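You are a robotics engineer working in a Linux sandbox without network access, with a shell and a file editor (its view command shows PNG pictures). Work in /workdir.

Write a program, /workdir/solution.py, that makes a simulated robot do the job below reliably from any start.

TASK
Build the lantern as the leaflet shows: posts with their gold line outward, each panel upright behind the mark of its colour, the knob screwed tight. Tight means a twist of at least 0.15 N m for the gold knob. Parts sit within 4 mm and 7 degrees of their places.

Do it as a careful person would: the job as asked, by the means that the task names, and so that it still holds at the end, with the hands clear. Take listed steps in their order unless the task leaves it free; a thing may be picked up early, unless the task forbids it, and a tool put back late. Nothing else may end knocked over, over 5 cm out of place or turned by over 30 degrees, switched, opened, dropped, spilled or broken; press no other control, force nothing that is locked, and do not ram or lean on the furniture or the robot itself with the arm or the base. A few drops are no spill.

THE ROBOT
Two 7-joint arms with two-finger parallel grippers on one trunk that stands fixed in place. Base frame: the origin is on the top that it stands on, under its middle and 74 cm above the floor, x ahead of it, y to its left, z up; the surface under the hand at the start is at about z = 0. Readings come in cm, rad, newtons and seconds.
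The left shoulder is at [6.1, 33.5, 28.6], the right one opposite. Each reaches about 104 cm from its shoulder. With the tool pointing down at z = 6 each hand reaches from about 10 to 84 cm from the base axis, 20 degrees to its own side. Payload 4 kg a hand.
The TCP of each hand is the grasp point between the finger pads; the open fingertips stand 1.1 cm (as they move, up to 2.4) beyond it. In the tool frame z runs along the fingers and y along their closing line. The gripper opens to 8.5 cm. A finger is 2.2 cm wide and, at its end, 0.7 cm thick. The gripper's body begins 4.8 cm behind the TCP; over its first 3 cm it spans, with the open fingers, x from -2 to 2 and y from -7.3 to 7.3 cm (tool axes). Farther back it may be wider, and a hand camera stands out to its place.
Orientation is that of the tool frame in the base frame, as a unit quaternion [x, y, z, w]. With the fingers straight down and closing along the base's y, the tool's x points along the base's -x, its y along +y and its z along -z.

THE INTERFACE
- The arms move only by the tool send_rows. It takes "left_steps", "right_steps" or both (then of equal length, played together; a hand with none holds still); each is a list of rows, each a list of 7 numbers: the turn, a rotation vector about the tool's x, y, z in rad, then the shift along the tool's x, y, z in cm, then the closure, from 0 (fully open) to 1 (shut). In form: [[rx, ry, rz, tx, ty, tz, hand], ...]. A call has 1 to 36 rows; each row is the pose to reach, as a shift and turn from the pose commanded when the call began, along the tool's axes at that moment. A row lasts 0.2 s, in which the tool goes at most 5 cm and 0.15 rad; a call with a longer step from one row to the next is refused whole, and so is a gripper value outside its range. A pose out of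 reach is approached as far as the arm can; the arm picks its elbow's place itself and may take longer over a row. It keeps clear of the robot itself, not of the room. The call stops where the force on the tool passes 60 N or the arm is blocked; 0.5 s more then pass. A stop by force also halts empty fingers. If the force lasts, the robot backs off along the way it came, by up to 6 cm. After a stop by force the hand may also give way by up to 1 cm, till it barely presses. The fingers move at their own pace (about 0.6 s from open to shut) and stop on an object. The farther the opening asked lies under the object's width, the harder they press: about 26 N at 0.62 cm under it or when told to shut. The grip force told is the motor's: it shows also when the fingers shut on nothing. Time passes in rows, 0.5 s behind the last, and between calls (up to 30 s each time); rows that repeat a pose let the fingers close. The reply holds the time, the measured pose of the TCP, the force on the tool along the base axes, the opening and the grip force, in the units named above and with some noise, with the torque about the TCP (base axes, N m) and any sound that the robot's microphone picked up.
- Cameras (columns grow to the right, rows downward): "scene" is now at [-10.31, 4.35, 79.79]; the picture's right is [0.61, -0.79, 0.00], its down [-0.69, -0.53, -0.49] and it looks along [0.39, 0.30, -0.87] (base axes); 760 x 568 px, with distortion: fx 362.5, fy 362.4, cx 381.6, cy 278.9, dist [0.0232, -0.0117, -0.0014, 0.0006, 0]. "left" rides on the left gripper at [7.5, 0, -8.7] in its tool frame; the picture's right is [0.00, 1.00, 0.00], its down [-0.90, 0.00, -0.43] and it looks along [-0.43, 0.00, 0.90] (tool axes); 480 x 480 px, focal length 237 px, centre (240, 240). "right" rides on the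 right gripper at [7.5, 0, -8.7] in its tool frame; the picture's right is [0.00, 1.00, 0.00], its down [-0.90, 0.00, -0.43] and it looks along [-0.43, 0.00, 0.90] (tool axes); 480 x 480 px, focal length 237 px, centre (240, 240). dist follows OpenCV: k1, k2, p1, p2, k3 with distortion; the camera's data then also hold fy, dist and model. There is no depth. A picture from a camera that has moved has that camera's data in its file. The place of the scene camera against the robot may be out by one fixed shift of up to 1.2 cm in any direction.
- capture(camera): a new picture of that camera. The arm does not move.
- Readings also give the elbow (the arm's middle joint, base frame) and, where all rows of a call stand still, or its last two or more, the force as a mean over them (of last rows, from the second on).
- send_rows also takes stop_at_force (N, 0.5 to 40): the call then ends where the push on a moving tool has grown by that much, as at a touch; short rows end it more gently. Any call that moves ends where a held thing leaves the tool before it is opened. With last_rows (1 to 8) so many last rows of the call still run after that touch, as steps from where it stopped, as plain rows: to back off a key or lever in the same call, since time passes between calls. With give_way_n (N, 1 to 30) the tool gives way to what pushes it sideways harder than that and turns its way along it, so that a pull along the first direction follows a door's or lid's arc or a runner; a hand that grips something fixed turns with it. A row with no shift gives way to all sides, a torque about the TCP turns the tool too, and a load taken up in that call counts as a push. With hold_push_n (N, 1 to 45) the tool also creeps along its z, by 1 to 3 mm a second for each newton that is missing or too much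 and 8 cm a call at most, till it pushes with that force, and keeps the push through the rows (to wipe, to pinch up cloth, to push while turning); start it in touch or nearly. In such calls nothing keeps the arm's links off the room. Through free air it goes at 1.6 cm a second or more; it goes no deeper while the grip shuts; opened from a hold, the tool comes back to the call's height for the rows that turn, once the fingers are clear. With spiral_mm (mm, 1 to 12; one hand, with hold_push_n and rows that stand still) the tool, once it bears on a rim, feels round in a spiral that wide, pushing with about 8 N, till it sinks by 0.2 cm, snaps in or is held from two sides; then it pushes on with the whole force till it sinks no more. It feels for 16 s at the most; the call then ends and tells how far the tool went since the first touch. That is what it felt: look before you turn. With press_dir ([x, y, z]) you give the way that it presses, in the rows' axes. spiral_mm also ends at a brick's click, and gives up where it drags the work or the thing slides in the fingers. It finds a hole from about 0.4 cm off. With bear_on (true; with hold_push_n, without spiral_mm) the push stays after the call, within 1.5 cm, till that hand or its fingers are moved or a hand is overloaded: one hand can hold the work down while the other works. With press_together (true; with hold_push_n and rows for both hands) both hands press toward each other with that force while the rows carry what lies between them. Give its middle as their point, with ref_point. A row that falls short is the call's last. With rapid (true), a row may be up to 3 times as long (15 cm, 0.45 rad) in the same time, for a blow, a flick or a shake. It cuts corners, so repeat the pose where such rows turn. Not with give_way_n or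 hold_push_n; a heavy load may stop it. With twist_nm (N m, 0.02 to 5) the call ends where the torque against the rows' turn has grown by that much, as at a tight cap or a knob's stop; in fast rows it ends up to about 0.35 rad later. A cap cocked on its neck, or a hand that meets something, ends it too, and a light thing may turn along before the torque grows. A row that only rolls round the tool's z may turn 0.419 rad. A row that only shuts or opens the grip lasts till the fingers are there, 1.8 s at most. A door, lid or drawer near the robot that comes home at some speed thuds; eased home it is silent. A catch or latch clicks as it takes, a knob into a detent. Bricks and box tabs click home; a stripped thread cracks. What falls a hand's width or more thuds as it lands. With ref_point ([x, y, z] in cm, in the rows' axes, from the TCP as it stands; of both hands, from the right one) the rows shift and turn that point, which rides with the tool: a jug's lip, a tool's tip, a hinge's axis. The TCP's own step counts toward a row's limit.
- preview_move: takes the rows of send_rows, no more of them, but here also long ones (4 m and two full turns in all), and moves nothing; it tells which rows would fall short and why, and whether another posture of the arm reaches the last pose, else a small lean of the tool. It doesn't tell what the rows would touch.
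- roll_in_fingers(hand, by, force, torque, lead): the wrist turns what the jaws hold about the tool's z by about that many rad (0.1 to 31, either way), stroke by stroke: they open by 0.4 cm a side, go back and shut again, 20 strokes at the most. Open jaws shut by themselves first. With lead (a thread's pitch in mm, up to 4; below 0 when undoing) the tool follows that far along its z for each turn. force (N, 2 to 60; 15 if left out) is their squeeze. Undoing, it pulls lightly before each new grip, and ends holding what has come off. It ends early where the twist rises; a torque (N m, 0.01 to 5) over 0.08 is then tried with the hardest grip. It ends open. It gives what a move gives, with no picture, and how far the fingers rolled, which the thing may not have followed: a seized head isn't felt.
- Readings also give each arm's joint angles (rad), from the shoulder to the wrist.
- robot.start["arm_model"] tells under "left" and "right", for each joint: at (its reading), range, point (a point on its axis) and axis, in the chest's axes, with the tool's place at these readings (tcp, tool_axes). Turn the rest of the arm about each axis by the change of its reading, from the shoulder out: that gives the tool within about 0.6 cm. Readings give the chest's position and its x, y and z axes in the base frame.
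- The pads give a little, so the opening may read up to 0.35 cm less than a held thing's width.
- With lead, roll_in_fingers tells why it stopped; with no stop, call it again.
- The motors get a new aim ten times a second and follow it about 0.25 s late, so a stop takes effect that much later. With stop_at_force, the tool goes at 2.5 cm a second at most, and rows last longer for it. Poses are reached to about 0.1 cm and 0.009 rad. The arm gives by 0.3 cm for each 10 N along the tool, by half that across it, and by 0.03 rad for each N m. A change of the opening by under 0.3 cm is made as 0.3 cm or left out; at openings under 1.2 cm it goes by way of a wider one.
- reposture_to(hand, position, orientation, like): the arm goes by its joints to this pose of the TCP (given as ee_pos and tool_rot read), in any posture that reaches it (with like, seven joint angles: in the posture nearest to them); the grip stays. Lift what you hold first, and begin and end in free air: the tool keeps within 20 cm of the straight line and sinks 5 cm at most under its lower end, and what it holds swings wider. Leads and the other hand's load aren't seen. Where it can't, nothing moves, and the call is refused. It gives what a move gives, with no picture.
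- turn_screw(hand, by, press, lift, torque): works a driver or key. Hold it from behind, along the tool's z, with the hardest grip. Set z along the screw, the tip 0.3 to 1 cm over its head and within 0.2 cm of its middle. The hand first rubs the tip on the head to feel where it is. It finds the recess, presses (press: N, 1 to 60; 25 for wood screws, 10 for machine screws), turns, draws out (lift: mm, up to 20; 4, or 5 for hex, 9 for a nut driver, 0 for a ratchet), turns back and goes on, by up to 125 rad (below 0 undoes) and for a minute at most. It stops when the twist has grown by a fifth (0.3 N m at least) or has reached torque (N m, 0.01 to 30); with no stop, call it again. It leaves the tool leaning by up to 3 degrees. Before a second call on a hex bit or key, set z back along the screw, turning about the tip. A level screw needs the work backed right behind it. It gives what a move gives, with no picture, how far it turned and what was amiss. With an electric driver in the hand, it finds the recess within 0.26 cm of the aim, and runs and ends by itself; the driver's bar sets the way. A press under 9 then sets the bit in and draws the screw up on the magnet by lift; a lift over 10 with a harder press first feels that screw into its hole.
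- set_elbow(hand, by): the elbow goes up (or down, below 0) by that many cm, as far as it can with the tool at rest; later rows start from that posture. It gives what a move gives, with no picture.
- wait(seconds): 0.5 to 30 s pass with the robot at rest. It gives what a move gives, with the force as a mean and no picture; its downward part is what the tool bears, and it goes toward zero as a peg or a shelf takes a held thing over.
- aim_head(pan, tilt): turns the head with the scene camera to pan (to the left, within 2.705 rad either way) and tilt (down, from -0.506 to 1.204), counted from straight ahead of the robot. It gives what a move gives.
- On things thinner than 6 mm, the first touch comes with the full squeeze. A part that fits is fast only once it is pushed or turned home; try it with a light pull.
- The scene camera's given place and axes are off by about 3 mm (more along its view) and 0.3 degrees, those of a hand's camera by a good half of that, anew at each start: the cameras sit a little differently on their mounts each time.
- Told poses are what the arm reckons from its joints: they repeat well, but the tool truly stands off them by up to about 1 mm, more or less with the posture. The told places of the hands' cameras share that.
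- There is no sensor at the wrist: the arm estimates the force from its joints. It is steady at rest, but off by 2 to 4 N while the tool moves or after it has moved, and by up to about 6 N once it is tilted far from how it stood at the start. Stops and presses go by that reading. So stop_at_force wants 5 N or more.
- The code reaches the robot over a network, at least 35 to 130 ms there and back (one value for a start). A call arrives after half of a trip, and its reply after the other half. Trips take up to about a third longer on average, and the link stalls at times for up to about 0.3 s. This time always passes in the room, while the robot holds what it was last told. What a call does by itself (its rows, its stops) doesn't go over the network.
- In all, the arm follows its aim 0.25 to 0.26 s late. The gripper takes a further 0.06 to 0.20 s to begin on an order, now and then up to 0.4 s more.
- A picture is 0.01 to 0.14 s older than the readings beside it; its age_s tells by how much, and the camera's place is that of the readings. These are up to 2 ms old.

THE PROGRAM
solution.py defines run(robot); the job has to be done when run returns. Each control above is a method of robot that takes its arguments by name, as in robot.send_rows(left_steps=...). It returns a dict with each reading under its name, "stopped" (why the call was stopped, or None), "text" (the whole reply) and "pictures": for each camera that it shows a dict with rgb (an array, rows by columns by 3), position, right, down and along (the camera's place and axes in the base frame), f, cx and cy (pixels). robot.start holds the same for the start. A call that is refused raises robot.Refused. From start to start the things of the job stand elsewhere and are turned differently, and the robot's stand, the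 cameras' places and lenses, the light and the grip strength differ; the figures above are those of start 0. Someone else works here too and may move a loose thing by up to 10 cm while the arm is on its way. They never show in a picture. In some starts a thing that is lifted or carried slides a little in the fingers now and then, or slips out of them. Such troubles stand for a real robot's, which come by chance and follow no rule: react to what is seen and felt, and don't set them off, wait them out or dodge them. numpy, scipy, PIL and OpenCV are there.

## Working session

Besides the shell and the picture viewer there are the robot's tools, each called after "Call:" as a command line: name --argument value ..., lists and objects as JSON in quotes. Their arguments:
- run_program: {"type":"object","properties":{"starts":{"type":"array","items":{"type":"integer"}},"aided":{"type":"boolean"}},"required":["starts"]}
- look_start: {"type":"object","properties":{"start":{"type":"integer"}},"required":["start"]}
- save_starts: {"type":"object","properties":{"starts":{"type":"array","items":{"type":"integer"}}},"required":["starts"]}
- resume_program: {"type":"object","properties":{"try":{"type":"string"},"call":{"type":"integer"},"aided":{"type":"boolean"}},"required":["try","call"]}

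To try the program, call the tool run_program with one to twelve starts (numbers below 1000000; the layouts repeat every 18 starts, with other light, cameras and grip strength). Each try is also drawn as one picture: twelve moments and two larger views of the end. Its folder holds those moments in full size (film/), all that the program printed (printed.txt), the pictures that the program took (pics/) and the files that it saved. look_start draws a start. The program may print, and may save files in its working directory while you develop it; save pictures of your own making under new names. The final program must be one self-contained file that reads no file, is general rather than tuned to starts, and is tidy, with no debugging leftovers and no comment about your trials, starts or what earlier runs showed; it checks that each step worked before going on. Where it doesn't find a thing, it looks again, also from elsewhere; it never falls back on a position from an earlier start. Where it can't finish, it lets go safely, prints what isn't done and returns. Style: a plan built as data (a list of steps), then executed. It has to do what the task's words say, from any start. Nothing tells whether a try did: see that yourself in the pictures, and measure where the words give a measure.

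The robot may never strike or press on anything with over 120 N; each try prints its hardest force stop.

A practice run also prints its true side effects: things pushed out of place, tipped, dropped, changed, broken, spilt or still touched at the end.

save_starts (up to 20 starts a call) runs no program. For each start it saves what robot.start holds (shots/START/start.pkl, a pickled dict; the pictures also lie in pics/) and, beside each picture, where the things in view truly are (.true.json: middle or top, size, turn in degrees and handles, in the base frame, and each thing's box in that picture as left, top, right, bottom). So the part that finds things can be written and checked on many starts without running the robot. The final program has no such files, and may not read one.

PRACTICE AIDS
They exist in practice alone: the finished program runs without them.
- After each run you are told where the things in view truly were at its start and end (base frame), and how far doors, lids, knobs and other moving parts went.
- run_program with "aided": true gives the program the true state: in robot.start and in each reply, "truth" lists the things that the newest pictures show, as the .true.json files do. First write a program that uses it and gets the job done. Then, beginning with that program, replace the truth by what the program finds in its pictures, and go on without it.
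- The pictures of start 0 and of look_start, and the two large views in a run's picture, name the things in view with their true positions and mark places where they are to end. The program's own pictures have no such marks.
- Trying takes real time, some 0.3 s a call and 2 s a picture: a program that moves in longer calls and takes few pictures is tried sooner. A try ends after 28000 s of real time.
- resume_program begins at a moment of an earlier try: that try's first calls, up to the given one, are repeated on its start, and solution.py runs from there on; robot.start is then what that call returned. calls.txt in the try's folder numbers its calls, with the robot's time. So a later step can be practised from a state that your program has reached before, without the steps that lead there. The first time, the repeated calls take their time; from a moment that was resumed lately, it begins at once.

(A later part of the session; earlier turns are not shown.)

```bash
cd /workdir; md5sum solution.py; wc -l solution.py src/*.py; ls dev | head -100
```

```text
bab4cf226eddb5ca90c9cb05d5c715ea  solution.py
  1981 solution.py
   204 src/a_geometry.py
   172 src/b_things.py
   159 src/c_arm.py
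   325 src/d_vision.py
   256 src/e_plan.py
   357 src/f_room.py
   496 src/g_build.py
   100 src/z_dev.py
  4050 total
a.png
b.png
bad_knob.pkl
bad_lamp.pkl
bad_panel.pkl
bad_post.pkl
base.py
build.sh
cal0.pkl
cal12.pkl
case042.pkl
crop.py
drops.py
e1.py
ed.py
env.py
exp_survey.py
fallen.pkl
keep.pkl
kin.py
knobsets.pkl
lamp133.pkl
lg.sh
loads.pkl
lows.py
m1.png
m2.png
mont.py
o.png
o073.png
o090.png
o1.txt
o2.txt
o355.png
p_knob.png
p_lamp.png
p_panel.png
p_post.png
patch.py
patch_drop.py
patch_drop2.py
patch_drop3.py
patch_knob.py
patch_plain.py
patch_push.py
patch_resume.py
posts.pkl
resume.txt
rl.sh
seated.pkl
shares.py
sim.py
sim2.py
sim3.py
sim4.py
sim5.py
sim6.py
src_ctx11
src_ctx12
src_ctx12a
src_ctx4
src_ctx5
src_ctx6
src_ctx7
src_ctx8
src_ctx9
stops.py
sum.sh
t1.py
t10.py
t11.py
t12.py
t13.py
t14.py
t15.py
t16.py
t17.py
t18.py
t19.py
t2.py
t20.py
t21.py
t22.py
t23.py
t24.py
t25.py
t26.py
t27.py
t28.py
t29.py
t3.py
t30.py
t31.py
t32.py
t33.py
t34.py
t35.py
t36.py
t37.py
t38.py
```

```bash
cd /workdir; cat src/g_build.py
```

```text
# ---------------------------------------------------------------- handling the parts

Load = namedtuple("Load", "part pose move home holder")
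Fitting = namedtuple("Fitting", "kind colour seats descent")
# Heights above the place where a part is let go: from where it comes down, where it meets the rim if it
# misses, and below which it finds the rest of its way alone; fall is how far it then still has to slide.
Descent = namedtuple("Descent", "drop entry free fall", defaults=[0])

ON_TO_TOP, INTO_RACK = Descent(3, 0, 0.7), Descent(12.5, 1.6, 0.8)
POKES = [(0, 0)] + [(r * np.cos(a), r * np.sin(a)) for r, n in ((0.1, 4), (0.2, 8), (0.33, 10), (0.48, 12))
                    for a in np.arange(n) * 2 * np.pi / n]
LEANING = 0.3
IN_HAND = (0.3, 0.05, 0.5, 0.005, 0.04, 0.02)
THREAD_PITCH_MM, SNUG_NM, TIGHT_NM, LAST_TURN = 1.0, 0.12, 0.2, 0.7


class Builder(Observer):
    """Takes the parts to their places."""

    def __init__(self, robot):
        super().__init__(robot)
        self.way_out = None
        self.variety = 0
        self.grid = np.array(list(product(range(-90, 91, 2), range(-90, 91, 2), [0]))) + np.r_[self.chain.base, 0]

    def moves(self, parts, places, handling, drop):
        return choose_moves(parts, places, handling, drop, self.space, self.variety) if parts and all(places) else []

    # ---- taking up

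    def look_at(self, part):
        """Measures a part that is about to be gripped."""
        pictures, bearer = self.close_views([part]), part.holder or part
        try:
            self.locate(bearer, pictures)
        except Trouble:
            self.lose(bearer, [(bearer.pose, None)])
            raise
        slot = part.pose
        if part.holder and part.holder.kind in CONTENTS and self.fit_in_rack(part, pictures) < 0.4:
            self.lose(part, [(slot, part.holder)])
            raise Trouble(f"the {part.kind} is not in its slot")

    def approach(self, move):
        """Brings the open fingers round a part; gives up if it is no longer where the grip was planned for."""
        part, planned = move.part, move.part.pose
        ready = planned @ move.grasp @ shift(z=-BACK_OFF)
        self.travel(ready, self.chain.reach(ready, move.pick_angles))
        self.arm.grip(move.handling.opening)
        self.look_at(part)
        if part.shape.repeat == 0 and tilt(part.pose) < 0.1:
            part.move_to(shift(*part.place) @ spin(Z, heading(planned)))
        change = unscrew(inv(planned) @ part.pose)
        if norm(change[:3]) > 0.8 or norm(change[3:]) > 0.1:
            return False
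        self.way_out = ready[:3, 3]
        self.arm.go(part.pose @ move.grasp, step=1.0, stop_at_force=15)
        return True

    def pinch(self, move):
        self.arm.grip(0)
        width = move.handling.width
        if not max(width - 0.8, width / 2) < self.arm.width < width + 0.3:
            self.arm.grip(move.handling.opening)
            raise Trouble(f"the fingers did not close on the {move.part.kind} as expected")

    def take(self, move, drop):
        """Grips a part, lifts it and brings it over its goal."""
        part = move.part
        self.pinch(move)
        along_pads = unscrew(inv(self.arm.pose) @ part.pose @ move.grasp) * (1, 0, 1, 0, 1, 0)
        held = screw(along_pads) @ inv(move.grasp)
        if move.handling.lying:
            across = moved(held, part.shape.solid.corners)[:, 1]
            held = shift(y=-(across.min() + across.max()) / 2) @ held
        self.load = Load(part, held, move, part.pose, part.holder)
        self.arm.held = self.arm.width
        part.put_on(None)
        part.haunts.clear()
        self.way_out = self.arm.aim[:3, 3] + move.handling.rise * Z
        up = part.pose[:3, 2] if tilt(part.pose) < LEANING else Z
        self.arm.go(shift(*up * min(2.5, move.handling.rise / 2)) @ self.arm.aim, step=0.7)
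        self.back_out()
        above = shift(z=drop) @ move.goal @ move.grasp
        self.travel(above, self.chain.reach(above, move.place_angles))

    def back_out(self):
        """Leaves a tight place by the way that the hand came."""
        place, self.way_out = self.way_out, None
        if place is not None:
            self.arm.go_to(place)

    # ---- setting down

    def measure_load(self):
        """Corrects where the held part sits in the fingers; a change within the picture's blur is half believed."""
        part, picture, tool = self.load.part, self.load_view(), self.arm.pose
        before = tool @ self.load.pose

        def merit():
            return fit(part, [picture], [part], IN_HAND, tool, reaches=(5, 3, 2, 1.5))

        slides = [shift(z=-slide) @ before for slide in np.arange(0, 2.9, 0.4)]
        if best_fit(part, slides[:3], merit, favour=0.1) < 0.42:
            swings = [tool @ spin(Y, swing * DEG) @ self.load.pose for swing in range(-40, 41, 3)]
            best_fit(part, [part.pose] + slides[3:] + swings, merit, favour=0.2)
        change = unscrew(inv(before) @ part.pose)
        part.move_to(before @ screw(change * (0.5 + 0.5 * ramp(norm(change[:3]), 0.15, 0.4))))
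        self.load = self.load._replace(pose=inv(tool) @ part.pose)

    def lower(self, goal, descent):
        """Brings the held part straight down to its place, feeling for the way in where it catches."""
        self.way_out = self.arm.aim[:3, 3]
        reached = deepest = descent.entry + 0.2
        middle, poke = np.zeros(2), 0
        while poke < len(POKES):
            if reached > descent.entry - 1.5:
                self.arm.go_to(self.way_out)
                self.measure_load()
                reached = max(reached, descent.entry + 0.2)
            line = shift(*(middle + POKES[poke])) @ goal @ inv(self.load.pose)
            if (norm(unscrew(inv(line) @ self.arm.aim)[3:]) > 0.12
                    and self.space().access(line, self.load.move.handling, descent.drop)[1] is None):
                raise Trouble(f"the {self.load.part.kind} has turned in the fingers")
            self.arm.go(shift(z=reached + 0.6) @ line)
            self.arm.line(shift(z=0 if descent.fall else -0.8) @ line, step=0.1, stop_at_force=7)
            reached = (self.arm.pose @ self.load.pose)[2, 3] - goal[2, 3]
            if reached < descent.free:
                return
            self.arm.go(shift(z=reached + 0.6) @ line)
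            if -0.45 < reached - descent.entry < 1:
                on_rim = shift(z=descent.entry - reached) @ line @ self.load.pose
                self.load = self.load._replace(pose=inv(line) @ on_rim)
                reached = descent.entry
            if reached < deepest - 0.5:
                middle, poke, deepest = middle + POKES[poke], 0, reached
            poke += 1
        raise Trouble(f"the {self.load.part.kind} does not go into its place")

    def hand_over(self, goal, holder):
        """Notes that the held part now stands at its goal."""
        load, self.load, self.arm.held = self.load, None, 0
        load.part.move_to(goal)
        load.part.put_on(holder)
        self.way_out = (self.arm.aim @ shift(z=-BACK_OFF))[:3, 3]

    def let_go(self, goal, holder=None):
        """Opens the fingers, at first so little that a tall part can come to rest between them."""
        openings = self.arm.width + 0.5, self.load.move.handling.opening
        self.hand_over(goal, holder)
        for opening in openings:
            self.arm.grip(opening)
        self.back_out()

    def check_seated(self, part):
        """Measures a part that has been let go against its seat."""
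        pictures = self.close_views([part])
        self.locate(part.holder, pictures)
        seat = part.pose
        evidence = self.evidence(part, pictures)
        miss = unscrew(inv(seat) @ part.pose)
        part.move_to(seat)
        if evidence < 0.45 or norm(miss[:3]) > 0.4 or norm(miss[3:]) > 7 * DEG:
            self.lose(part, [(seat, part.holder)])
            raise Trouble(f"the {part.kind} does not sit in its place")

    # ---- moving a part to where it can be gripped well

    def rooms(self, part, rest, places):
        """How much bare table would be round each point of a part, its resting pose shifted to each of some places."""
        bare = cKDTree(moved(part.pose, part.shape.skin) * (1, 1, 0)).query(self.grid)[0] < 3
        for picture in self.overview:
            v, u, seen = picture.cells(self.grid, picture.free)
            bare |= seen & (picture.maps[v, u, 0] > 0.5)
        taken = cKDTree(np.r_[self.grid[~bare], self.space(part).points * (1, 1, 0)])
        return taken.query(thinned(moved(rest, part.shape.skin) * (1, 1, 0), 1) + places[:, None])[0]

    def bare_spots(self, part, rest, span, count):
        """A resting pose of a part shifted to places on the bare table, the roomiest and nearest first."""
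        distances = norm(self.grid[:, :2] - self.chain.base, axis=1)
        grid = self.grid[(distances >= span[0]) & (distances <= span[1])]
        rooms = self.rooms(part, rest, grid).min(1)
        costs = np.where(rooms > 1.5, norm(grid - part.middle, axis=1) / 5 - np.minimum(rooms, 12), np.inf)
        spots = []
        for i in np.argsort(costs)[:(costs < costs.min() + 1 + self.variety).sum()]:
            if len(spots) < count and all(norm(grid[i] - spot) > 5 for spot in spots):
                spots.append(grid[i])
        return [shift(*spot) @ rest for spot in spots]

    def stands(self, part, span):
        """Where a part may be stood for a new grip, as (places, holder, descent); each try starts with another."""
        stands = []
        if part.kind != "panel":
            spots = self.bare_spots(part, spin(Z, heading(part.pose)), span, 4)
            stands.append(([turns(spot, 1 if part.kind == "foot" else 12) for spot in spots], None, ON_TO_TOP))
        for rack in self.all(part.kind + " rack"):
            slots = [rack.pose @ slot for slot in CONTENTS[rack.kind][1]]
            free = [slot for slot in slots if all(norm(slot[:3, 3] - other.place) > 2 for other in self.all(part.kind))]
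            places = [[pose] for slot in free for pose in turns(slot, 4 if part.kind == "post" else 2)]
            stands.append((places, rack, INTO_RACK))
        return stands[::-1] if self.variety % 2 else stands

    def beds(self, part):
        """Poses in which a part may be laid for a new grip; a panel goes on a long edge or juts out from a rack."""
        if part.kind not in FLAT_GRIPS or tilt(part.pose) < LEANING:
            return []
        poses, beds = [shift(*-part.middle[:2]) @ part.pose], []
        if part.kind == "panel":
            poses = turns(spin(Y, np.pi / 2) @ shift(z=-PANEL_HEIGHT / 2), 2)
            flat = shift(-1.8, 0, POST_RACK[2] + 0.2) @ poses[0] @ spin(Z, np.pi / 2)
            beds = [bed for k, side in enumerate(turns(self.the("post rack").pose, 4))
                    for bed in turns(side @ shift(POST_RACK[k % 2] / 2) @ flat, 2)]
        rests = [side @ part.shape.laid_flat(pose, on_side=True) for pose in poses for side in turns(np.eye(4), 8)]
        return beds + [bed for rest in rests for bed in self.bare_spots(part, rest, (34, 62), 2)]

    def regrip(self, part, onward, span):
        """The first of one or two moves after which onward finds a move for the part; with holder and descent."""
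        def first(goals, handlings, holder, descent):
            found = (self.moves([part], [goals], handling, descent.drop) for handling in handlings)
            return next(((moves[0], holder, descent) for moves in found if moves), None)

        def leads_on(pose, test):
            before, part.pose = part.pose, pose
            found, part.pose = test(), before
            return found

        def stand_up():
            return next(filter(None, (first(goals, REGRIPS[part.kind], *rest) for goals, *rest in stands)), None)

        stands = [([pose for place in places if leads_on(place[0], onward) for pose in place], *rest)
                  for places, *rest in self.stands(part, span)]
        if plan := stand_up():
            return plan
        for test in (onward, stand_up):
            if beds := [bed for bed in self.beds(part) if leads_on(bed, test)]:
                if plan := first(beds, REGRIPS[part.kind] + FLAT_GRIPS[part.kind], None, ON_TO_TOP):
                    return plan
        return None

    def set_aside(self, part, onward, span=(32, 55)):
        """Brings a part one move nearer to where it can be gripped well; tells whether there is such a move."""
        for _ in range(3):
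            if not (plan := self.regrip(part, onward, span)):
                return False
            move, holder, descent = plan
            if self.approach(move):
                self.take(move, descent.drop)
                self.lower(move.goal, descent)
                self.let_go(move.goal, holder)
                if part.kind != "post" and (holder or part.kind != "panel"):
                    self.look_at(part)
                elif not self.examine(part):
                    self.lose(part, [(move.goal, holder)])
                    raise Trouble(f"the {part.kind} did not stay where it was put")
                return True
        raise Trouble(f"the {part.kind} keeps moving")

    def plan_push(self, part):
        """A move that pushes a part over the table to where it can be gripped, or None."""
        ways = np.array([side[:3, 0] * length for side in turns(np.eye(4), 24) for length in (3, 5, 8, 11)])
        rooms, space, flat = self.rooms(part, part.pose, ways), self.space(part), part.shape.laid_flat(part.pose)

        def helps(way):
            gaps = [part.gaps(self.things, shift(*step[:2], 0.4) @ part.pose).min() for step in np.linspace(0, way, 15)]
            return min(gaps) > min(gaps[0], 0.3) - 0.3 and any(
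                space.access(shift(*way) @ flat @ grasp.pose, handling, handling.rise)[1] is not None
                for handling in REGRIPS[part.kind] + FLAT_GRIPS.get(part.kind, []) for grasp in grasps(handling))

        order = np.argsort(norm(ways, axis=1) / 3 - np.minimum(rooms.min(1), 5) - np.minimum(rooms, 5).mean(1))
        good = (ways[i] for i in order if np.median(rooms[i]) > 1.5 and helps(ways[i]))
        return next((move for way in good for move in pushes(part, way, self.space(), space)), None)

    def push_out(self, part):
        """Pushes a part that is too near something to be gripped; tells whether there is a way to."""
        if part.holder or not (move := self.plan_push(part)):
            return False
        self.arm.grip(0)
        if self.approach(move):
            self.arm.line(move.goal @ move.grasp, step=0.2, stop_at_force=10)
            part.move_to(self.arm.pose @ inv(move.grasp))
            self.way_out = (self.arm.aim @ shift(z=-BACK_OFF))[:3, 3]
            self.back_out()
            self.lose(part, [])
            self.find_lost()
        return True

    def bring(self, fitting):
        """Takes the next part of a kind, a stray one first, down into a free seat; gives the seat's pose."""
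        foot, descent = self.the("foot"), fitting.descent
        parts = [part for part in self.all(fitting.kind) if part.holder is not foot and part.colour == fitting.colour]
        taken = [inv(foot.pose) @ part.pose for part in foot.load if part.kind == fitting.kind]
        seats = [poses for poses, mark in zip(fitting.seats, self.marks)
                 if fitting.colour in (None, mark) and all(norm((poses[0] - pose)[:3, 3]) > 2 for pose in taken)]

        def moves_for(*some):
            places = [[shift(z=descent.fall) @ foot.pose @ pose for pose in poses] for poses in seats]
            return self.moves(some, places, HANDLING[fitting.kind], descent.drop)

        for _ in range(7):
            for some in ([part for part in parts if not part.holder], [part for part in parts if part.holder]):
                if (moves := moves_for(*some)) or any(self.set_aside(part, partial(moves_for, part)) for part in some):
                    break
            else:
                if any(map(self.push_out, parts)):
                    continue
                self.lose(parts[0], [(parts[0].pose, parts[0].holder)])
                raise Trouble(f"no grip takes the {fitting.kind} off its place")
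            if moves and self.approach(moves[0]):
                goal = inv(foot.pose) @ moves[0].goal
                self.take(moves[0], descent.drop)
                if self.foot_has_moved():
                    self.travel(shift(z=descent.drop) @ foot.pose @ goal @ moves[0].grasp)
                    self.foot_has_moved()
                self.lower(foot.pose @ goal, descent)
                return shift(z=-descent.fall) @ foot.pose @ goal
        raise Trouble(f"the {fitting.kind} can't be taken up")

    def foot_has_moved(self):
        """Looks past the held part at the foot; as that hides much, a small change is only partly believed."""
        foot = self.the("foot")
        self.locate(foot, self.close_views([foot]))
        change = unscrew(inv(self.foot_pose) @ foot.pose)
        clear = norm(change[:3]) > 0.35 or norm(change[3:]) > 0.05
        self.foot_pose = self.foot_pose @ screw(change * (1 if clear else 0.2))
        foot.move_to(self.foot_pose)
        return clear

    # ---- the knob

    def roll(self, knob, by, torque):
        """Rolls the knob down its thread; tells whether it has met that torque."""
        met = self.arm.call("roll_in_fingers", None, hand=self.arm.side,
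                            by=by, force=15, lead=THREAD_PITCH_MM, torque=torque)
        self.arm.closure = 1 - self.arm.opening / OPEN
        sunk = self.arm.reply["fingers rolled"] / (2 * np.pi) * THREAD_PITCH_MM / 10
        knob.move_to(shift(z=max(KNOB_SEAT - knob.place[2], -sunk)) @ knob.pose)
        return met

    def turn_home(self, move):
        """Gives the knob its last turn, bearing down on it so that the lantern stays put."""
        self.arm.grip(move.handling.opening)
        if self.arm.angles[6] > 0:
            self.arm.go(self.arm.aim @ spin(Z, -1.5))
        self.pinch(move)
        self.arm.rows([self.arm.aim @ spin(Z, LAST_TURN * part) for part in ramp(np.arange(24), 5, 20)], hold_push_n=9)
        self.arm.grip(move.handling.opening)

    # ---- getting over troubles

    def put_back(self):
        """Takes the held part back to where it came from."""
        load = self.load
        self.back_out()
        above = shift(z=load.move.handling.rise) @ load.home @ load.move.grasp
        self.travel(above, self.chain.reach(above, load.move.pick_angles))
        self.lower(load.home, INTO_RACK if load.holder else ON_TO_TOP)
        self.let_go(load.home, load.holder)

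    def set_down(self):
        """Lowers the held part gently on to whatever is under it and opens the fingers."""
        height = moved(self.arm.aim @ self.load.pose, self.load.part.shape.solid.corners)[:, 2].min()
        self.way_out = self.arm.aim[:3, 3]
        self.arm.line(shift(z=-height) @ self.arm.aim, step=0.3, stop_at_force=7)
        self.arm.grip(self.load.move.handling.opening)

    def free_hand(self):
        """Gets the hand high up with nothing in it."""
        for way in (self.put_back, self.set_down):
            if self.arm.held:
                with suppress(Trouble):
                    way()
        if self.load:
            load, self.load = self.load, None
            load.part.move_to(self.arm.pose @ load.pose)
            foot = self.the("foot")
            seats = [foot.pose @ poses[0] for fitting in FITTINGS if fitting.kind == load.part.kind
                     for poses in fitting.seats]
            under = [shift(z=seat[2, 3] - load.move.goal[2, 3]) @ load.move.goal for seat in seats
                     if norm((seat - load.move.goal)[:2, 3]) < 0.5 and norm((seat - load.part.pose)[:2, 3]) < 4]
            self.lose(load.part, [(load.home, load.holder)] + [(seat, foot) for seat in under])
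        self.back_out()
        with suppress(Trouble):
            self.withdraw()

    def recover(self):
        self.variety += 1
        self.free_hand()
        if self.things:
            self.look_again()

    # ---- steps

    def position_foot(self):
        """Moves the foot by its rod if it stands too near the arm or too far from it to build on."""
        foot = self.the("foot")
        if not 25 < norm(foot.place[:2] - self.chain.base) < 62:
            self.look_again()
            if not self.set_aside(foot, lambda: True, (27, 60)):
                raise NoWay("there is no room for the foot")
            self.read_foot()

    def assemble(self, fitting, number=1):
        """Sees to it that so many parts of a kind sit in their seats."""
        foot = self.the("foot")
        while sum(part.kind == fitting.kind and part.colour == fitting.colour for part in foot.load) < number:
            seat = self.bring(fitting)
            part = self.load.part
            self.let_go(seat, foot)
            self.check_seated(part)

    def screw_knob(self, fitting):
        """Starts the knob on the rod's thread, runs it down, turns it tight and tries that it holds."""
        foot, knob = self.the("foot"), self.the("knob")
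        if knob.holder is foot:
            moves = self.moves([knob], [[knob.pose]], HANDLING["knob"], 1)
            if not (moves and self.approach(moves[0])):
                raise Trouble("the knob can't be reached")
            move = moves[0]
        else:
            seat = self.bring(fitting)
            move = self.load.move
            self.hand_over(seat, foot)
        if not any(self.roll(knob, 4 * np.pi, SNUG_NM) for _ in range(6)):
            self.back_out()
            self.check_seated(knob)
            raise Trouble("the knob turns without getting tight")
        for _ in range(3):
            self.turn_home(move)
            if tight := self.roll(knob, 0.3, TIGHT_NM):
                break
        self.back_out()
        knob.move_to(foot.pose @ shift(z=KNOB_SEAT))
        self.check_seated(knob)
        if not tight:
            raise Trouble("the knob is not tight yet")

    def withdraw(self):
        self.arm.go(shift(z=max(0, 34 - self.arm.aim[2, 3])) @ self.arm.aim)


# ---------------------------------------------------------------- the plan

# Seats are in the foot's frame. A panel is let go while the fingers at its edges are still above the posts.
LAMP = Fitting("lamp", None, [turns(shift(z=FOOT_TOP), 18)], Descent(20, ROD_TOP - FOOT_TOP, 1.5))
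POST = Fitting("post", None, [[corner @ shift(z=FOOT_TOP - TENON)] for corner in CORNERS], Descent(5, TENON, 0.7))
RED_PANEL = Fitting("panel", "red", [turns(side @ shift(6.235, 0, FOOT_TOP) @ spin(Z, np.pi / 2), 2) for side in SIDES],
                    Descent(10, 8.2, 3.0, 4.0))
CREAM_PANEL = RED_PANEL._replace(colour="cream")
CROWN = Fitting("crown", None, [turns(shift(z=CROWN_SEAT), 6)], Descent(9.5, ROD_TOP - CROWN_SEAT, 0.4))
ROOF = Fitting("roof", None, [turns(shift(z=ROOF_SEAT), 6)], Descent(7.5, ROD_TOP - ROOF_SEAT, 0.6))
KNOB = Fitting("knob", None, [turns(shift(z=ROD_TOP), 12)], ON_TO_TOP)
FITTINGS = [LAMP, POST, RED_PANEL, CROWN, ROOF, KNOB]

Step = namedtuple("Step", "name action arguments", defaults=[()])
PLAN = [
    Step("park the right arm", Builder.park_idle_arm),
    Step("find the parts", Builder.survey),
    Step("read the foot's marks", Builder.read_foot),
    Step("read the posts' gold lines", Builder.read_posts),
    Step("read the panels' colours", Builder.read_panels),
    Step("put the lamp over the rod", Builder.assemble, [LAMP]),
    Step("have the foot within easy reach", Builder.position_foot),
    *(Step(f"set post {n}", Builder.assemble, [POST, n]) for n in range(1, 7)),
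    *(Step(f"slide in red panel {n}", Builder.assemble, [RED_PANEL, n]) for n in range(1, 4)),
    *(Step(f"slide in cream panel {n}", Builder.assemble, [CREAM_PANEL, n]) for n in range(1, 4)),
    Step("put on the crown", Builder.assemble, [CROWN]),
    Step("put on the roof", Builder.assemble, [ROOF]),
    Step("screw the knob tight", Builder.screw_knob, [KNOB]),
    Step("take the hand clear", Builder.withdraw),
]
TRIES = 9


def carry_out(builder, step):
    """Does one step, getting over its troubles; tells whether it worked."""
    for attempt in range(TRIES):
        try:
            if attempt:
                builder.recover()
            step.action(builder, *step.arguments)
            builder.variety = 0
            return True
        except (Trouble, LookupError, ValueError) as trouble:
            print(f"{step.name}: {trouble}")
    return False


def run(robot):
    builder = Builder(robot)
    for index, step in enumerate(PLAN):
        if not carry_out(builder, step):
            with suppress(Trouble):
                builder.free_hand()
            print("Not done:", "; ".join(rest.name for rest in PLAN[index:]))
            return
    print("The lantern is built.")
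```

```bash
cd /workdir; cat src/f_room.py
```

```text
# ---------------------------------------------------------------- moving about and looking

KINDS = ["leaflet", "roof", "foot", "crown", "post rack", "carton", "panel rack", "lamp", "knob"]
BYSTANDERS, SMALL = ["column", "mast", "leaflet", "carton"], ["lamp", "knob"]
CONTENTS = {"post rack": ("post", POST_SLOTS), "panel rack": ("panel", PANEL_SLOTS)}

# Views from high up: bearing from the arm's base in degrees, distance, lean in degrees.
FIRST_VIEWS = [(100, 30, 0), (65, 30, 0), (55, 36, 30), (25, 36, 30), (20, 30, 0), (-25, 30, 0), (-70, 24, 0)]
FURTHER_VIEWS = [(bearing, distance, 20) for distance in (66, 50) for bearing in (55, 40, 25, 70, 10, 90, -15)]
GLANCES = np.array(list(product((0, 6, -6, 15, -15), (0, 6, -6, 15, -15), (0, 5))))
# How far a pose may be off along and about its axes.
ON_TABLE = (0.5, 0.5, 0, 0, 0, 0.05)
IN_SLOT = {"post": (0.2, 0.2, 0, 0, 0, 0.02), "panel": (0.2, 0.05, 0, 0.03, 0, 0.005)}
NEARLY = (0.12, 0.12, 0.3, 0.02, 0.02, 0.03)
ANYHOW = (0.5, 0.5, 0.5, 0.06, 0.06, 0.06)
MOUNT_PLAY = (0.2, 0.2, 0.2, 0.004, 0.004, 0.004)


class Observer:
    """Knows where the things are, and takes the hand and its camera round among them."""

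    def __init__(self, robot):
        self.robot = robot
        self.arm, self.idle = Arm(robot, "left"), Arm(robot, "right")
        self.chain = self.arm.chain
        self.mount = np.zeros(6)
        self.things, self.lost, self.overview, self.marks = [], [], [], []
        self.load = self.foot_pose = None

    def all(self, kind):
        return [thing for thing in self.things if thing.kind == kind]

    def the(self, kind):
        return self.all(kind)[0]

    def standing(self, but=()):
        """The things that are not in the hand."""
        held = self.load.part.group if self.load else []
        return [thing for thing in self.things if thing not in but and thing not in held]

    def space(self, without=None):
        """The room left by the things, the wall behind the leaflet and the other arm."""
        pose, joints, _ = self.idle.chain.forward(self.idle.angles)
        fixed = [tube(pose[:3, 3], joints[5], 10)]
        for leaflet in self.all("leaflet"):
            fixed.append(moved(leaflet.pose, np.array(list(product([-12], range(-60, 61, 3), range(0, 70, 3))))))
        return Space(self.chain, np.concatenate(fixed), self.standing(without.group if without else ()))

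    def travel(self, pose, angles=None):
        """Takes the hand to a pose in free air, round everything known."""
        space = self.space()
        angles = space.follow([(pose, self.arm.opening)])[1] if angles is None else angles
        if angles is None:
            raise NoWay("a place is out of the arm's reach")
        at = self.arm.angles
        route = space.route(at, self.chain.exact(pose, angles), self.arm.opening, self.load)
        for stop in route:
            for between in np.linspace(at, stop, int(abs(stop - at)[:6].max()) + 2)[1:-1]:
                self.arm.swing(between)
            self.arm.swing(stop, pose if stop is route[-1] else None)
            at = stop

    def picture(self, of_load=False):
        """A picture from here; a held part is masked out unless it is what is looked at."""
        data = self.robot.capture(camera="left")["pictures"]["left"]
        picture = Picture(data, self.arm.pose, self.arm.opening, self.mount)
        if self.load and not of_load:
            self.load.part.move_to(self.arm.pose @ self.load.pose)
            picture.free = picture.without([self.load.part], margin=4)
        return picture

    def view(self, poses):
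        """A picture from the first of some poses that the arm can get to, as a list of one or none."""
        for pose in poses:
            with suppress(NoWay):
                self.travel(pose)
                return [self.picture()]
        return []

    def high_view(self, bearing, distance, lean):
        place = shift(*self.chain.base, 42 if distance < 45 else 34) @ spin(Z, bearing * DEG) @ shift(distance)
        return self.view([place @ pointing_down(0, lean * DEG) @ spin(Z, 0.5)])

    def side_view(self, place, side, height, offset=0):
        """A picture of a place from above, with the camera toward one side of it."""
        out = place[:2] - self.chain.base
        ahead = np.r_[out / norm(out), 0]
        return self.view(shift(*(place[:2] + out * (np.clip(norm(out), *span) / norm(out) - 1)), height + up)
                         @ spin(np.cross(ahead, Z), lean * DEG) @ spin(Z, side + turn)
                         @ shift(offset) @ pointing_down(np.pi, 0)
                         for span, lean in (((24, 64), 0), ((32, 72), 20), ((40, 55), 0))
                         for up in (0, 6) for turn in (0, 0.45, -0.45))

    def glances(self, worth, count, of_load=False):
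        """A picture from here, and from those free places near by where an imagined picture is worth the most."""
        space, start, near, here = self.space(), self.arm.aim, self.arm.angles, self.picture(of_load)

        def room(angles):
            return min(space.room(angles, self.arm.opening, self.load))

        def free(way):
            for step in np.linspace(way, 0, int(norm(way)), endpoint=False):
                pose = shift(*step) @ start
                angles = self.chain.reach(pose, near)
                if angles is None or room(self.chain.exact(pose, angles)) < least:
                    return False
            return True

        def gain(way):
            return worth(here.imagined(shift(*way) @ start)) * np.exp(-norm(way) / 15)

        ways, least = [], min(1.5, 0.8 * room(near))
        for way in sorted(GLANCES, key=gain, reverse=True):
            if len(ways) < count and all(norm(way - other) > 5.5 for other in ways) and free(way):
                ways.append(way)
        pictures = [here]
        for way in filter(np.any, ways):
            self.arm.go(shift(*way) @ start)
            pictures.append(self.picture(of_load))
            self.arm.go(start)
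        return pictures

    def close_views(self, things):
        return self.glances(lambda picture: len(visible_edges(picture, things, self.standing())[0]), 2)

    def load_view(self):
        """A picture of the held part with the bare table behind it, as if taken from here."""
        points = np.concatenate([moved(self.load.pose, self.load.part.shape.skin[::3]) + way for way in (X, -X, Y, -Y)])

        def bare(picture):
            eye = picture.pose[:3, 3]
            rays = moved(inv(picture.eye), points) @ picture.pose[:3, :3].T
            behind = eye + rays * eye[2] / np.maximum(-rays[:, 2:], 1)
            return picture.shows(behind, self.standing()).mean() ** 3

        return self.glances(bare, 1, of_load=True)[-1].imagined(self.arm.pose)

    def views_round(self, place, height, offset):
        return [picture for side in (0.4, 2.0, 3.5, 5.1) for picture in self.side_view(place, side, height, offset)]

    def find(self, thing, pictures, middle, radius, fallen=False):
        """Searches for a thing round a place, by its colours and then its edges; tells whether it was found."""
        others, tried = self.standing(thing.group), []
        play = 2 * np.array(ANYHOW if fallen else ON_TABLE)
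        reaches = (10, 8, 6, 4, 2) if thing.kind in (*BYSTANDERS, "panel") else (6, 4, 3, 2, 1.5)

        def edges():
            return fit(thing, pictures, others + thing.group, play, shift(*thing.middle), reaches, members=[thing])

        for score, pose in (search_fallen if fallen else search)(thing, pictures, others, middle, radius):
            fresh = all(norm((pose - other)[:3]) > 1.5 for *_, other in tried)
            if fresh and len(tried) < 6 and score > (0.04 if fallen else 0.35):
                thing.move_to(pose)
                tried.append((score, edges(), thing.pose))
        score, share, pose = max(tried, key=lambda one: one[0] + one[1], default=(0, 0, thing.pose))
        thing.move_to(pose)
        if tried and len(thing.shape.rests) > 1 and not fallen:
            sides = turns(shift(*moved(pose, thing.shape.bulk)[:2]), 12)
            share = best_fit(thing, [pose] + [side @ rest for side in sides for rest in thing.shape.rests], edges)
        return score + share > (0.5 if fallen else 0.7 if thing.kind in BYSTANDERS else 1.05)

    def locate(self, thing, pictures):
        """Fits a thing that rests somewhere to pictures; unless it fits very well, searches round about as well."""
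        firm = [member for member in thing.group if member is thing or member.kind != "panel"]

        def merit():
            share = fit(thing, pictures, self.standing(), ON_TABLE, shift(*thing.middle), members=firm)
            return share * (agreement(firm, pictures, self.standing()) > -0.25)

        before = thing.pose
        if merit() < 0.8:
            best_fit(thing, [thing.pose] + ([thing.pose] if self.find(thing, pictures, thing.place, 13) else []), merit)
            nudges = [shift(*way[:3, 0]) for way in turns(spin(Z, heading(thing.pose)), 4)]
            if best_fit(thing, [thing.pose] + [nudge @ thing.pose for nudge in nudges], merit) < 0.4:
                thing.move_to(before)
                raise Trouble(f"the {thing.kind} is not where it was")

    def evidence(self, part, pictures):
        """Fits a part that is nearly where it is believed to be; tells how well its edges and colours bear that out."""
        around = self.standing(part.group) + part.group
        share = fit(part, pictures, around, NEARLY, shift(*part.middle), reaches=(4, 3, 2, 1.5), members=[part])
        return share + agreement([part], pictures, around) / 2

    def fit_in_rack(self, part, pictures):
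        """Measures how a part stands or leans in its slot; gives the share of its edges seen."""
        leans = (0, 0.05, -0.05) if part.kind == "panel" else (0,)
        return best_fit(part, [part.pose @ spin(X, lean) for lean in leans],
                        lambda: fit(part, pictures, self.things, IN_SLOT[part.kind], reaches=(4, 3, 2, 1.5)))

    def print_match(self, part, pictures):
        """How well a post's gold line or a panel's picture is seen where the part's pose has it."""
        others, found = self.standing([part]), []
        for picture in pictures:
            eye = moved(inv(part.pose), picture.pose[:3, 3])
            if part.kind == "post" and eye[0] > 0.15 * norm(eye):
                strips = np.array([[(0.6, y, z) for y in np.linspace(-0.3, 0.3, 9)] for z in np.arange(4, 11, 0.5)])
                strips = moved(part.pose, strips)
                if len(strips := strips[picture.shows(strips[:, 4], others)]):
                    found += list((picture.sample(picture.pixels(strips)) @ (0, 1, -1)).max(1) / 100)
            if part.kind == "panel":
                sign, spots = PANEL_PRINTS[part.colour]
                spots = moved(part.pose, np.array([(x * np.sign(eye[1]), 0.2 * np.sign(eye[1]), z) for x, z in spots]))
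                if len(spots := spots[picture.shows(spots, others)]):
                    found += list(sign * self.colour_at(spots, [picture], []) @ (1, -1, 0) + (sign < 0))
        return np.median(found or [0.25])

    def tell_apart(self, part, poses, pictures, play):
        """Finds the pose of a part that agrees best with its edges and its print; gives the share of edges seen."""
        def edges():
            frame = part.pose @ shift(*part.shape.solid.middle)
            return fit(part, pictures, self.standing([part]) + [part], play, frame, reaches=(3, 2, 1.5))

        best_fit(part, poses, lambda: edges() + self.print_match(part, pictures))
        return edges()

    def examine(self, part):
        """Measures a part that may lie any way from close by; tells whether it is there."""
        pictures, around = self.views_round(part.middle, part.middle[2] + 17, 4), self.standing([part]) + [part]
        fit(part, pictures, around, ANYHOW, shift(*part.middle), reaches=(8, 5, 3, 2))
        poses = [part.pose @ change for change in part.shape.likenesses]
        share = self.tell_apart(part, poses + [part.shape.laid_flat(pose) for pose in poses], pictures, ANYHOW)
        part.settle()
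        return share > (0.55 if part.kind == "panel" else 0.4) and agreement([part], pictures, around) > 0

    def colour_at(self, points, pictures, around):
        """The logarithms of red, green and blue at those points that the pictures show."""
        shown = [(picture, points[picture.shows(points, around)]) for picture in pictures]
        colours = [picture.sample(picture.pixels(some[:, None]))[:, 0] for picture, some in shown if len(some)]
        if not colours:
            raise Trouble("a colour can't be seen")
        return np.log(np.concatenate(colours) + 4)

    def red_or_cream(self, patches, pictures):
        """Sorts six patches of points into three red and three cream ones."""
        reds = np.array([np.median(self.colour_at(patch, pictures, self.standing()) @ (1, -1, 0)) for patch in patches])
        if np.diff(np.sort(reds)).argmax() != 2:
            raise Trouble("red and cream can't be told apart")
        return ["red" if red > np.median(reds) else "cream" for red in reds]

    def look_again(self):
        """Checks from high up that each thing is still where it was, and looks for the lost parts."""
        self.arm.grip(OPEN)
        self.overview = [picture for view in FIRST_VIEWS for picture in self.high_view(*view)]
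        for thing in self.standing():
            if not thing.holder and thing.kind not in BYSTANDERS:
                with suppress(Trouble):
                    self.locate(thing, self.overview)
        while self.lost:
            self.find_lost()

    def lose(self, part, likely):
        """Notes that a part is no longer known to be anywhere, with the (pose, holder) pairs where it may be."""
        part.put_on(None)
        for thing in part.group:
            self.things.remove(thing)
        part.haunts += [(holder, inv(holder.pose) @ pose if holder else pose) for pose, holder in likely]
        self.lost.append(part)

    def find_lost(self):
        """Looks for the part lost last: in its haunts, then round where it was last seen, then everywhere."""
        part = self.lost[-1]
        last, pictures = part.pose, self.views_round(part.middle, 30, 7)
        likely = [(holder.pose @ pose if holder else pose, holder) for holder, pose in part.haunts]
        leans = [np.eye(4)]
        if part.kind in ("post", "panel"):
            leans += [spin(axis, lean) for axis in (X, Y) for lean in (0.1, -0.1, 0.2, -0.2)]

        def sightings():
            yield pictures, 22
            pictures.extend(self.views_round(last[:3, 3], 24, 20))
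            yield pictures, 22
            yield pictures + self.overview, 60
            yield pictures + [picture for view in FURTHER_VIEWS for picture in self.high_view(*view)], 60

        starts = [pose @ lean for lean in leans for pose, _ in likely]
        if not (best_fit(part, starts, lambda: self.evidence(part, pictures)) > 0.7
                or any(self.find(part, some, last[:3, 3], radius, fallen) and (not fallen or self.examine(part))
                       for some, radius in sightings() for fallen in (False, True))):
            part.move_to(last)
            raise Trouble(f"the {part.kind} is lost")
        self.things += self.lost.pop().group
        part.settle()
        for pose, holder in likely:
            if part.is_near(pose):
                part.move_to(pose)
                part.put_on(holder)

    # ---- steps

    def park_idle_arm(self):
        """Draws the right hand up and back, out of the left arm's way."""
        pose = shift(z=36 - self.idle.aim[2, 3]) @ self.idle.aim
        self.idle.go(pose)
        out = pose[:2, 3] - self.idle.chain.base
        self.idle.go(shift(*(out * (20 / norm(out) - 1))) @ pose)

    def survey(self):
        """Finds every thing, going to further views while one is missing."""
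        self.arm.go(shift(z=max(0, 38 - self.arm.aim[2, 3])) @ self.arm.aim)
        self.arm.grip(OPEN)
        self.things = [Thing("column", shift(*self.chain.base)), Thing("mast", np.eye(4))]
        self.overview = [picture for view in FIRST_VIEWS for picture in self.high_view(*view)]
        for view in [*FURTHER_VIEWS, None]:
            for kind in KINDS:
                if not self.all(kind):
                    thing = Thing(kind, np.eye(4))
                    content, slots = CONTENTS.get(kind, (None, []))
                    for slot in slots:
                        Thing(content, slot, thing)
                    areas = [(foot.place, 35) for foot in self.all("foot") if kind in SMALL]
                    areas.append((self.chain.base + (35, 10), 68))
                    if any(self.find(thing, self.overview, *area) for area in areas):
                        self.things += thing.group
            missing = [kind for kind in KINDS if kind not in BYSTANDERS and not self.all(kind)]
            if not missing:
                return
            self.overview += self.high_view(*view) if view else []
        raise Trouble("not found: " + ", ".join(missing))

    def read_foot(self):
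        """Corrects the camera's mount from views all round the foot, and reads the marks' colours."""
        foot = self.the("foot")
        out = foot.place[:2] - self.chain.base
        pictures = [picture for side, height in ((2.4, 27), (0.8, 27), (-0.8, 27), (-2.4, 27), (-2.4, 36), (0.8, 36))
                    for picture in self.side_view(foot.place, np.arctan2(out[1], out[0]) + side, height)]
        if len(pictures) < 3:
            raise Trouble("the foot can't be seen from enough sides")
        self.locate(foot, pictures)
        fit(foot, pictures, self.things, ON_TABLE, mount_play=MOUNT_PLAY)
        self.foot_pose = foot.pose
        mark = np.array([(7.24, y, FOOT_TOP) for y in (-1, 0, 1)])
        self.marks = self.red_or_cream([moved(foot.pose @ side, mark) for side in SIDES], pictures)

    def both_sides(self, rack, across):
        """Measures a rack in pictures from two opposite sides."""
        pictures = [picture for side in (across, across + np.pi)
                    for picture in self.side_view(rack.place, heading(rack.pose) + side, 24, offset=4)]
        self.locate(rack, pictures)
        return pictures

    def read_posts(self):
        """Finds the side of each post that bears the gold line."""
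        rack = self.the("post rack")
        pictures = self.both_sides(rack, 0)
        for post in rack.load:
            self.tell_apart(post, turns(post.pose, 2), pictures, (0.1, 0.1, 0, 0, 0, 0.02))

    def read_panels(self):
        """Tells the red panels from the cream ones."""
        rack = self.the("panel rack")
        pictures = self.both_sides(rack, np.pi / 2)
        for panel in rack.load:
            self.fit_in_rack(panel, pictures)
        faces = np.array(list(product((-2.2, -1.8, 1.8, 2.2), (-0.3, 0.3), range(3, 10))))
        colours = self.red_or_cream([moved(panel.pose, faces) for panel in rack.load], pictures + self.overview)
        for panel, colour in zip(rack.load, colours):
            panel.colour = colour
```

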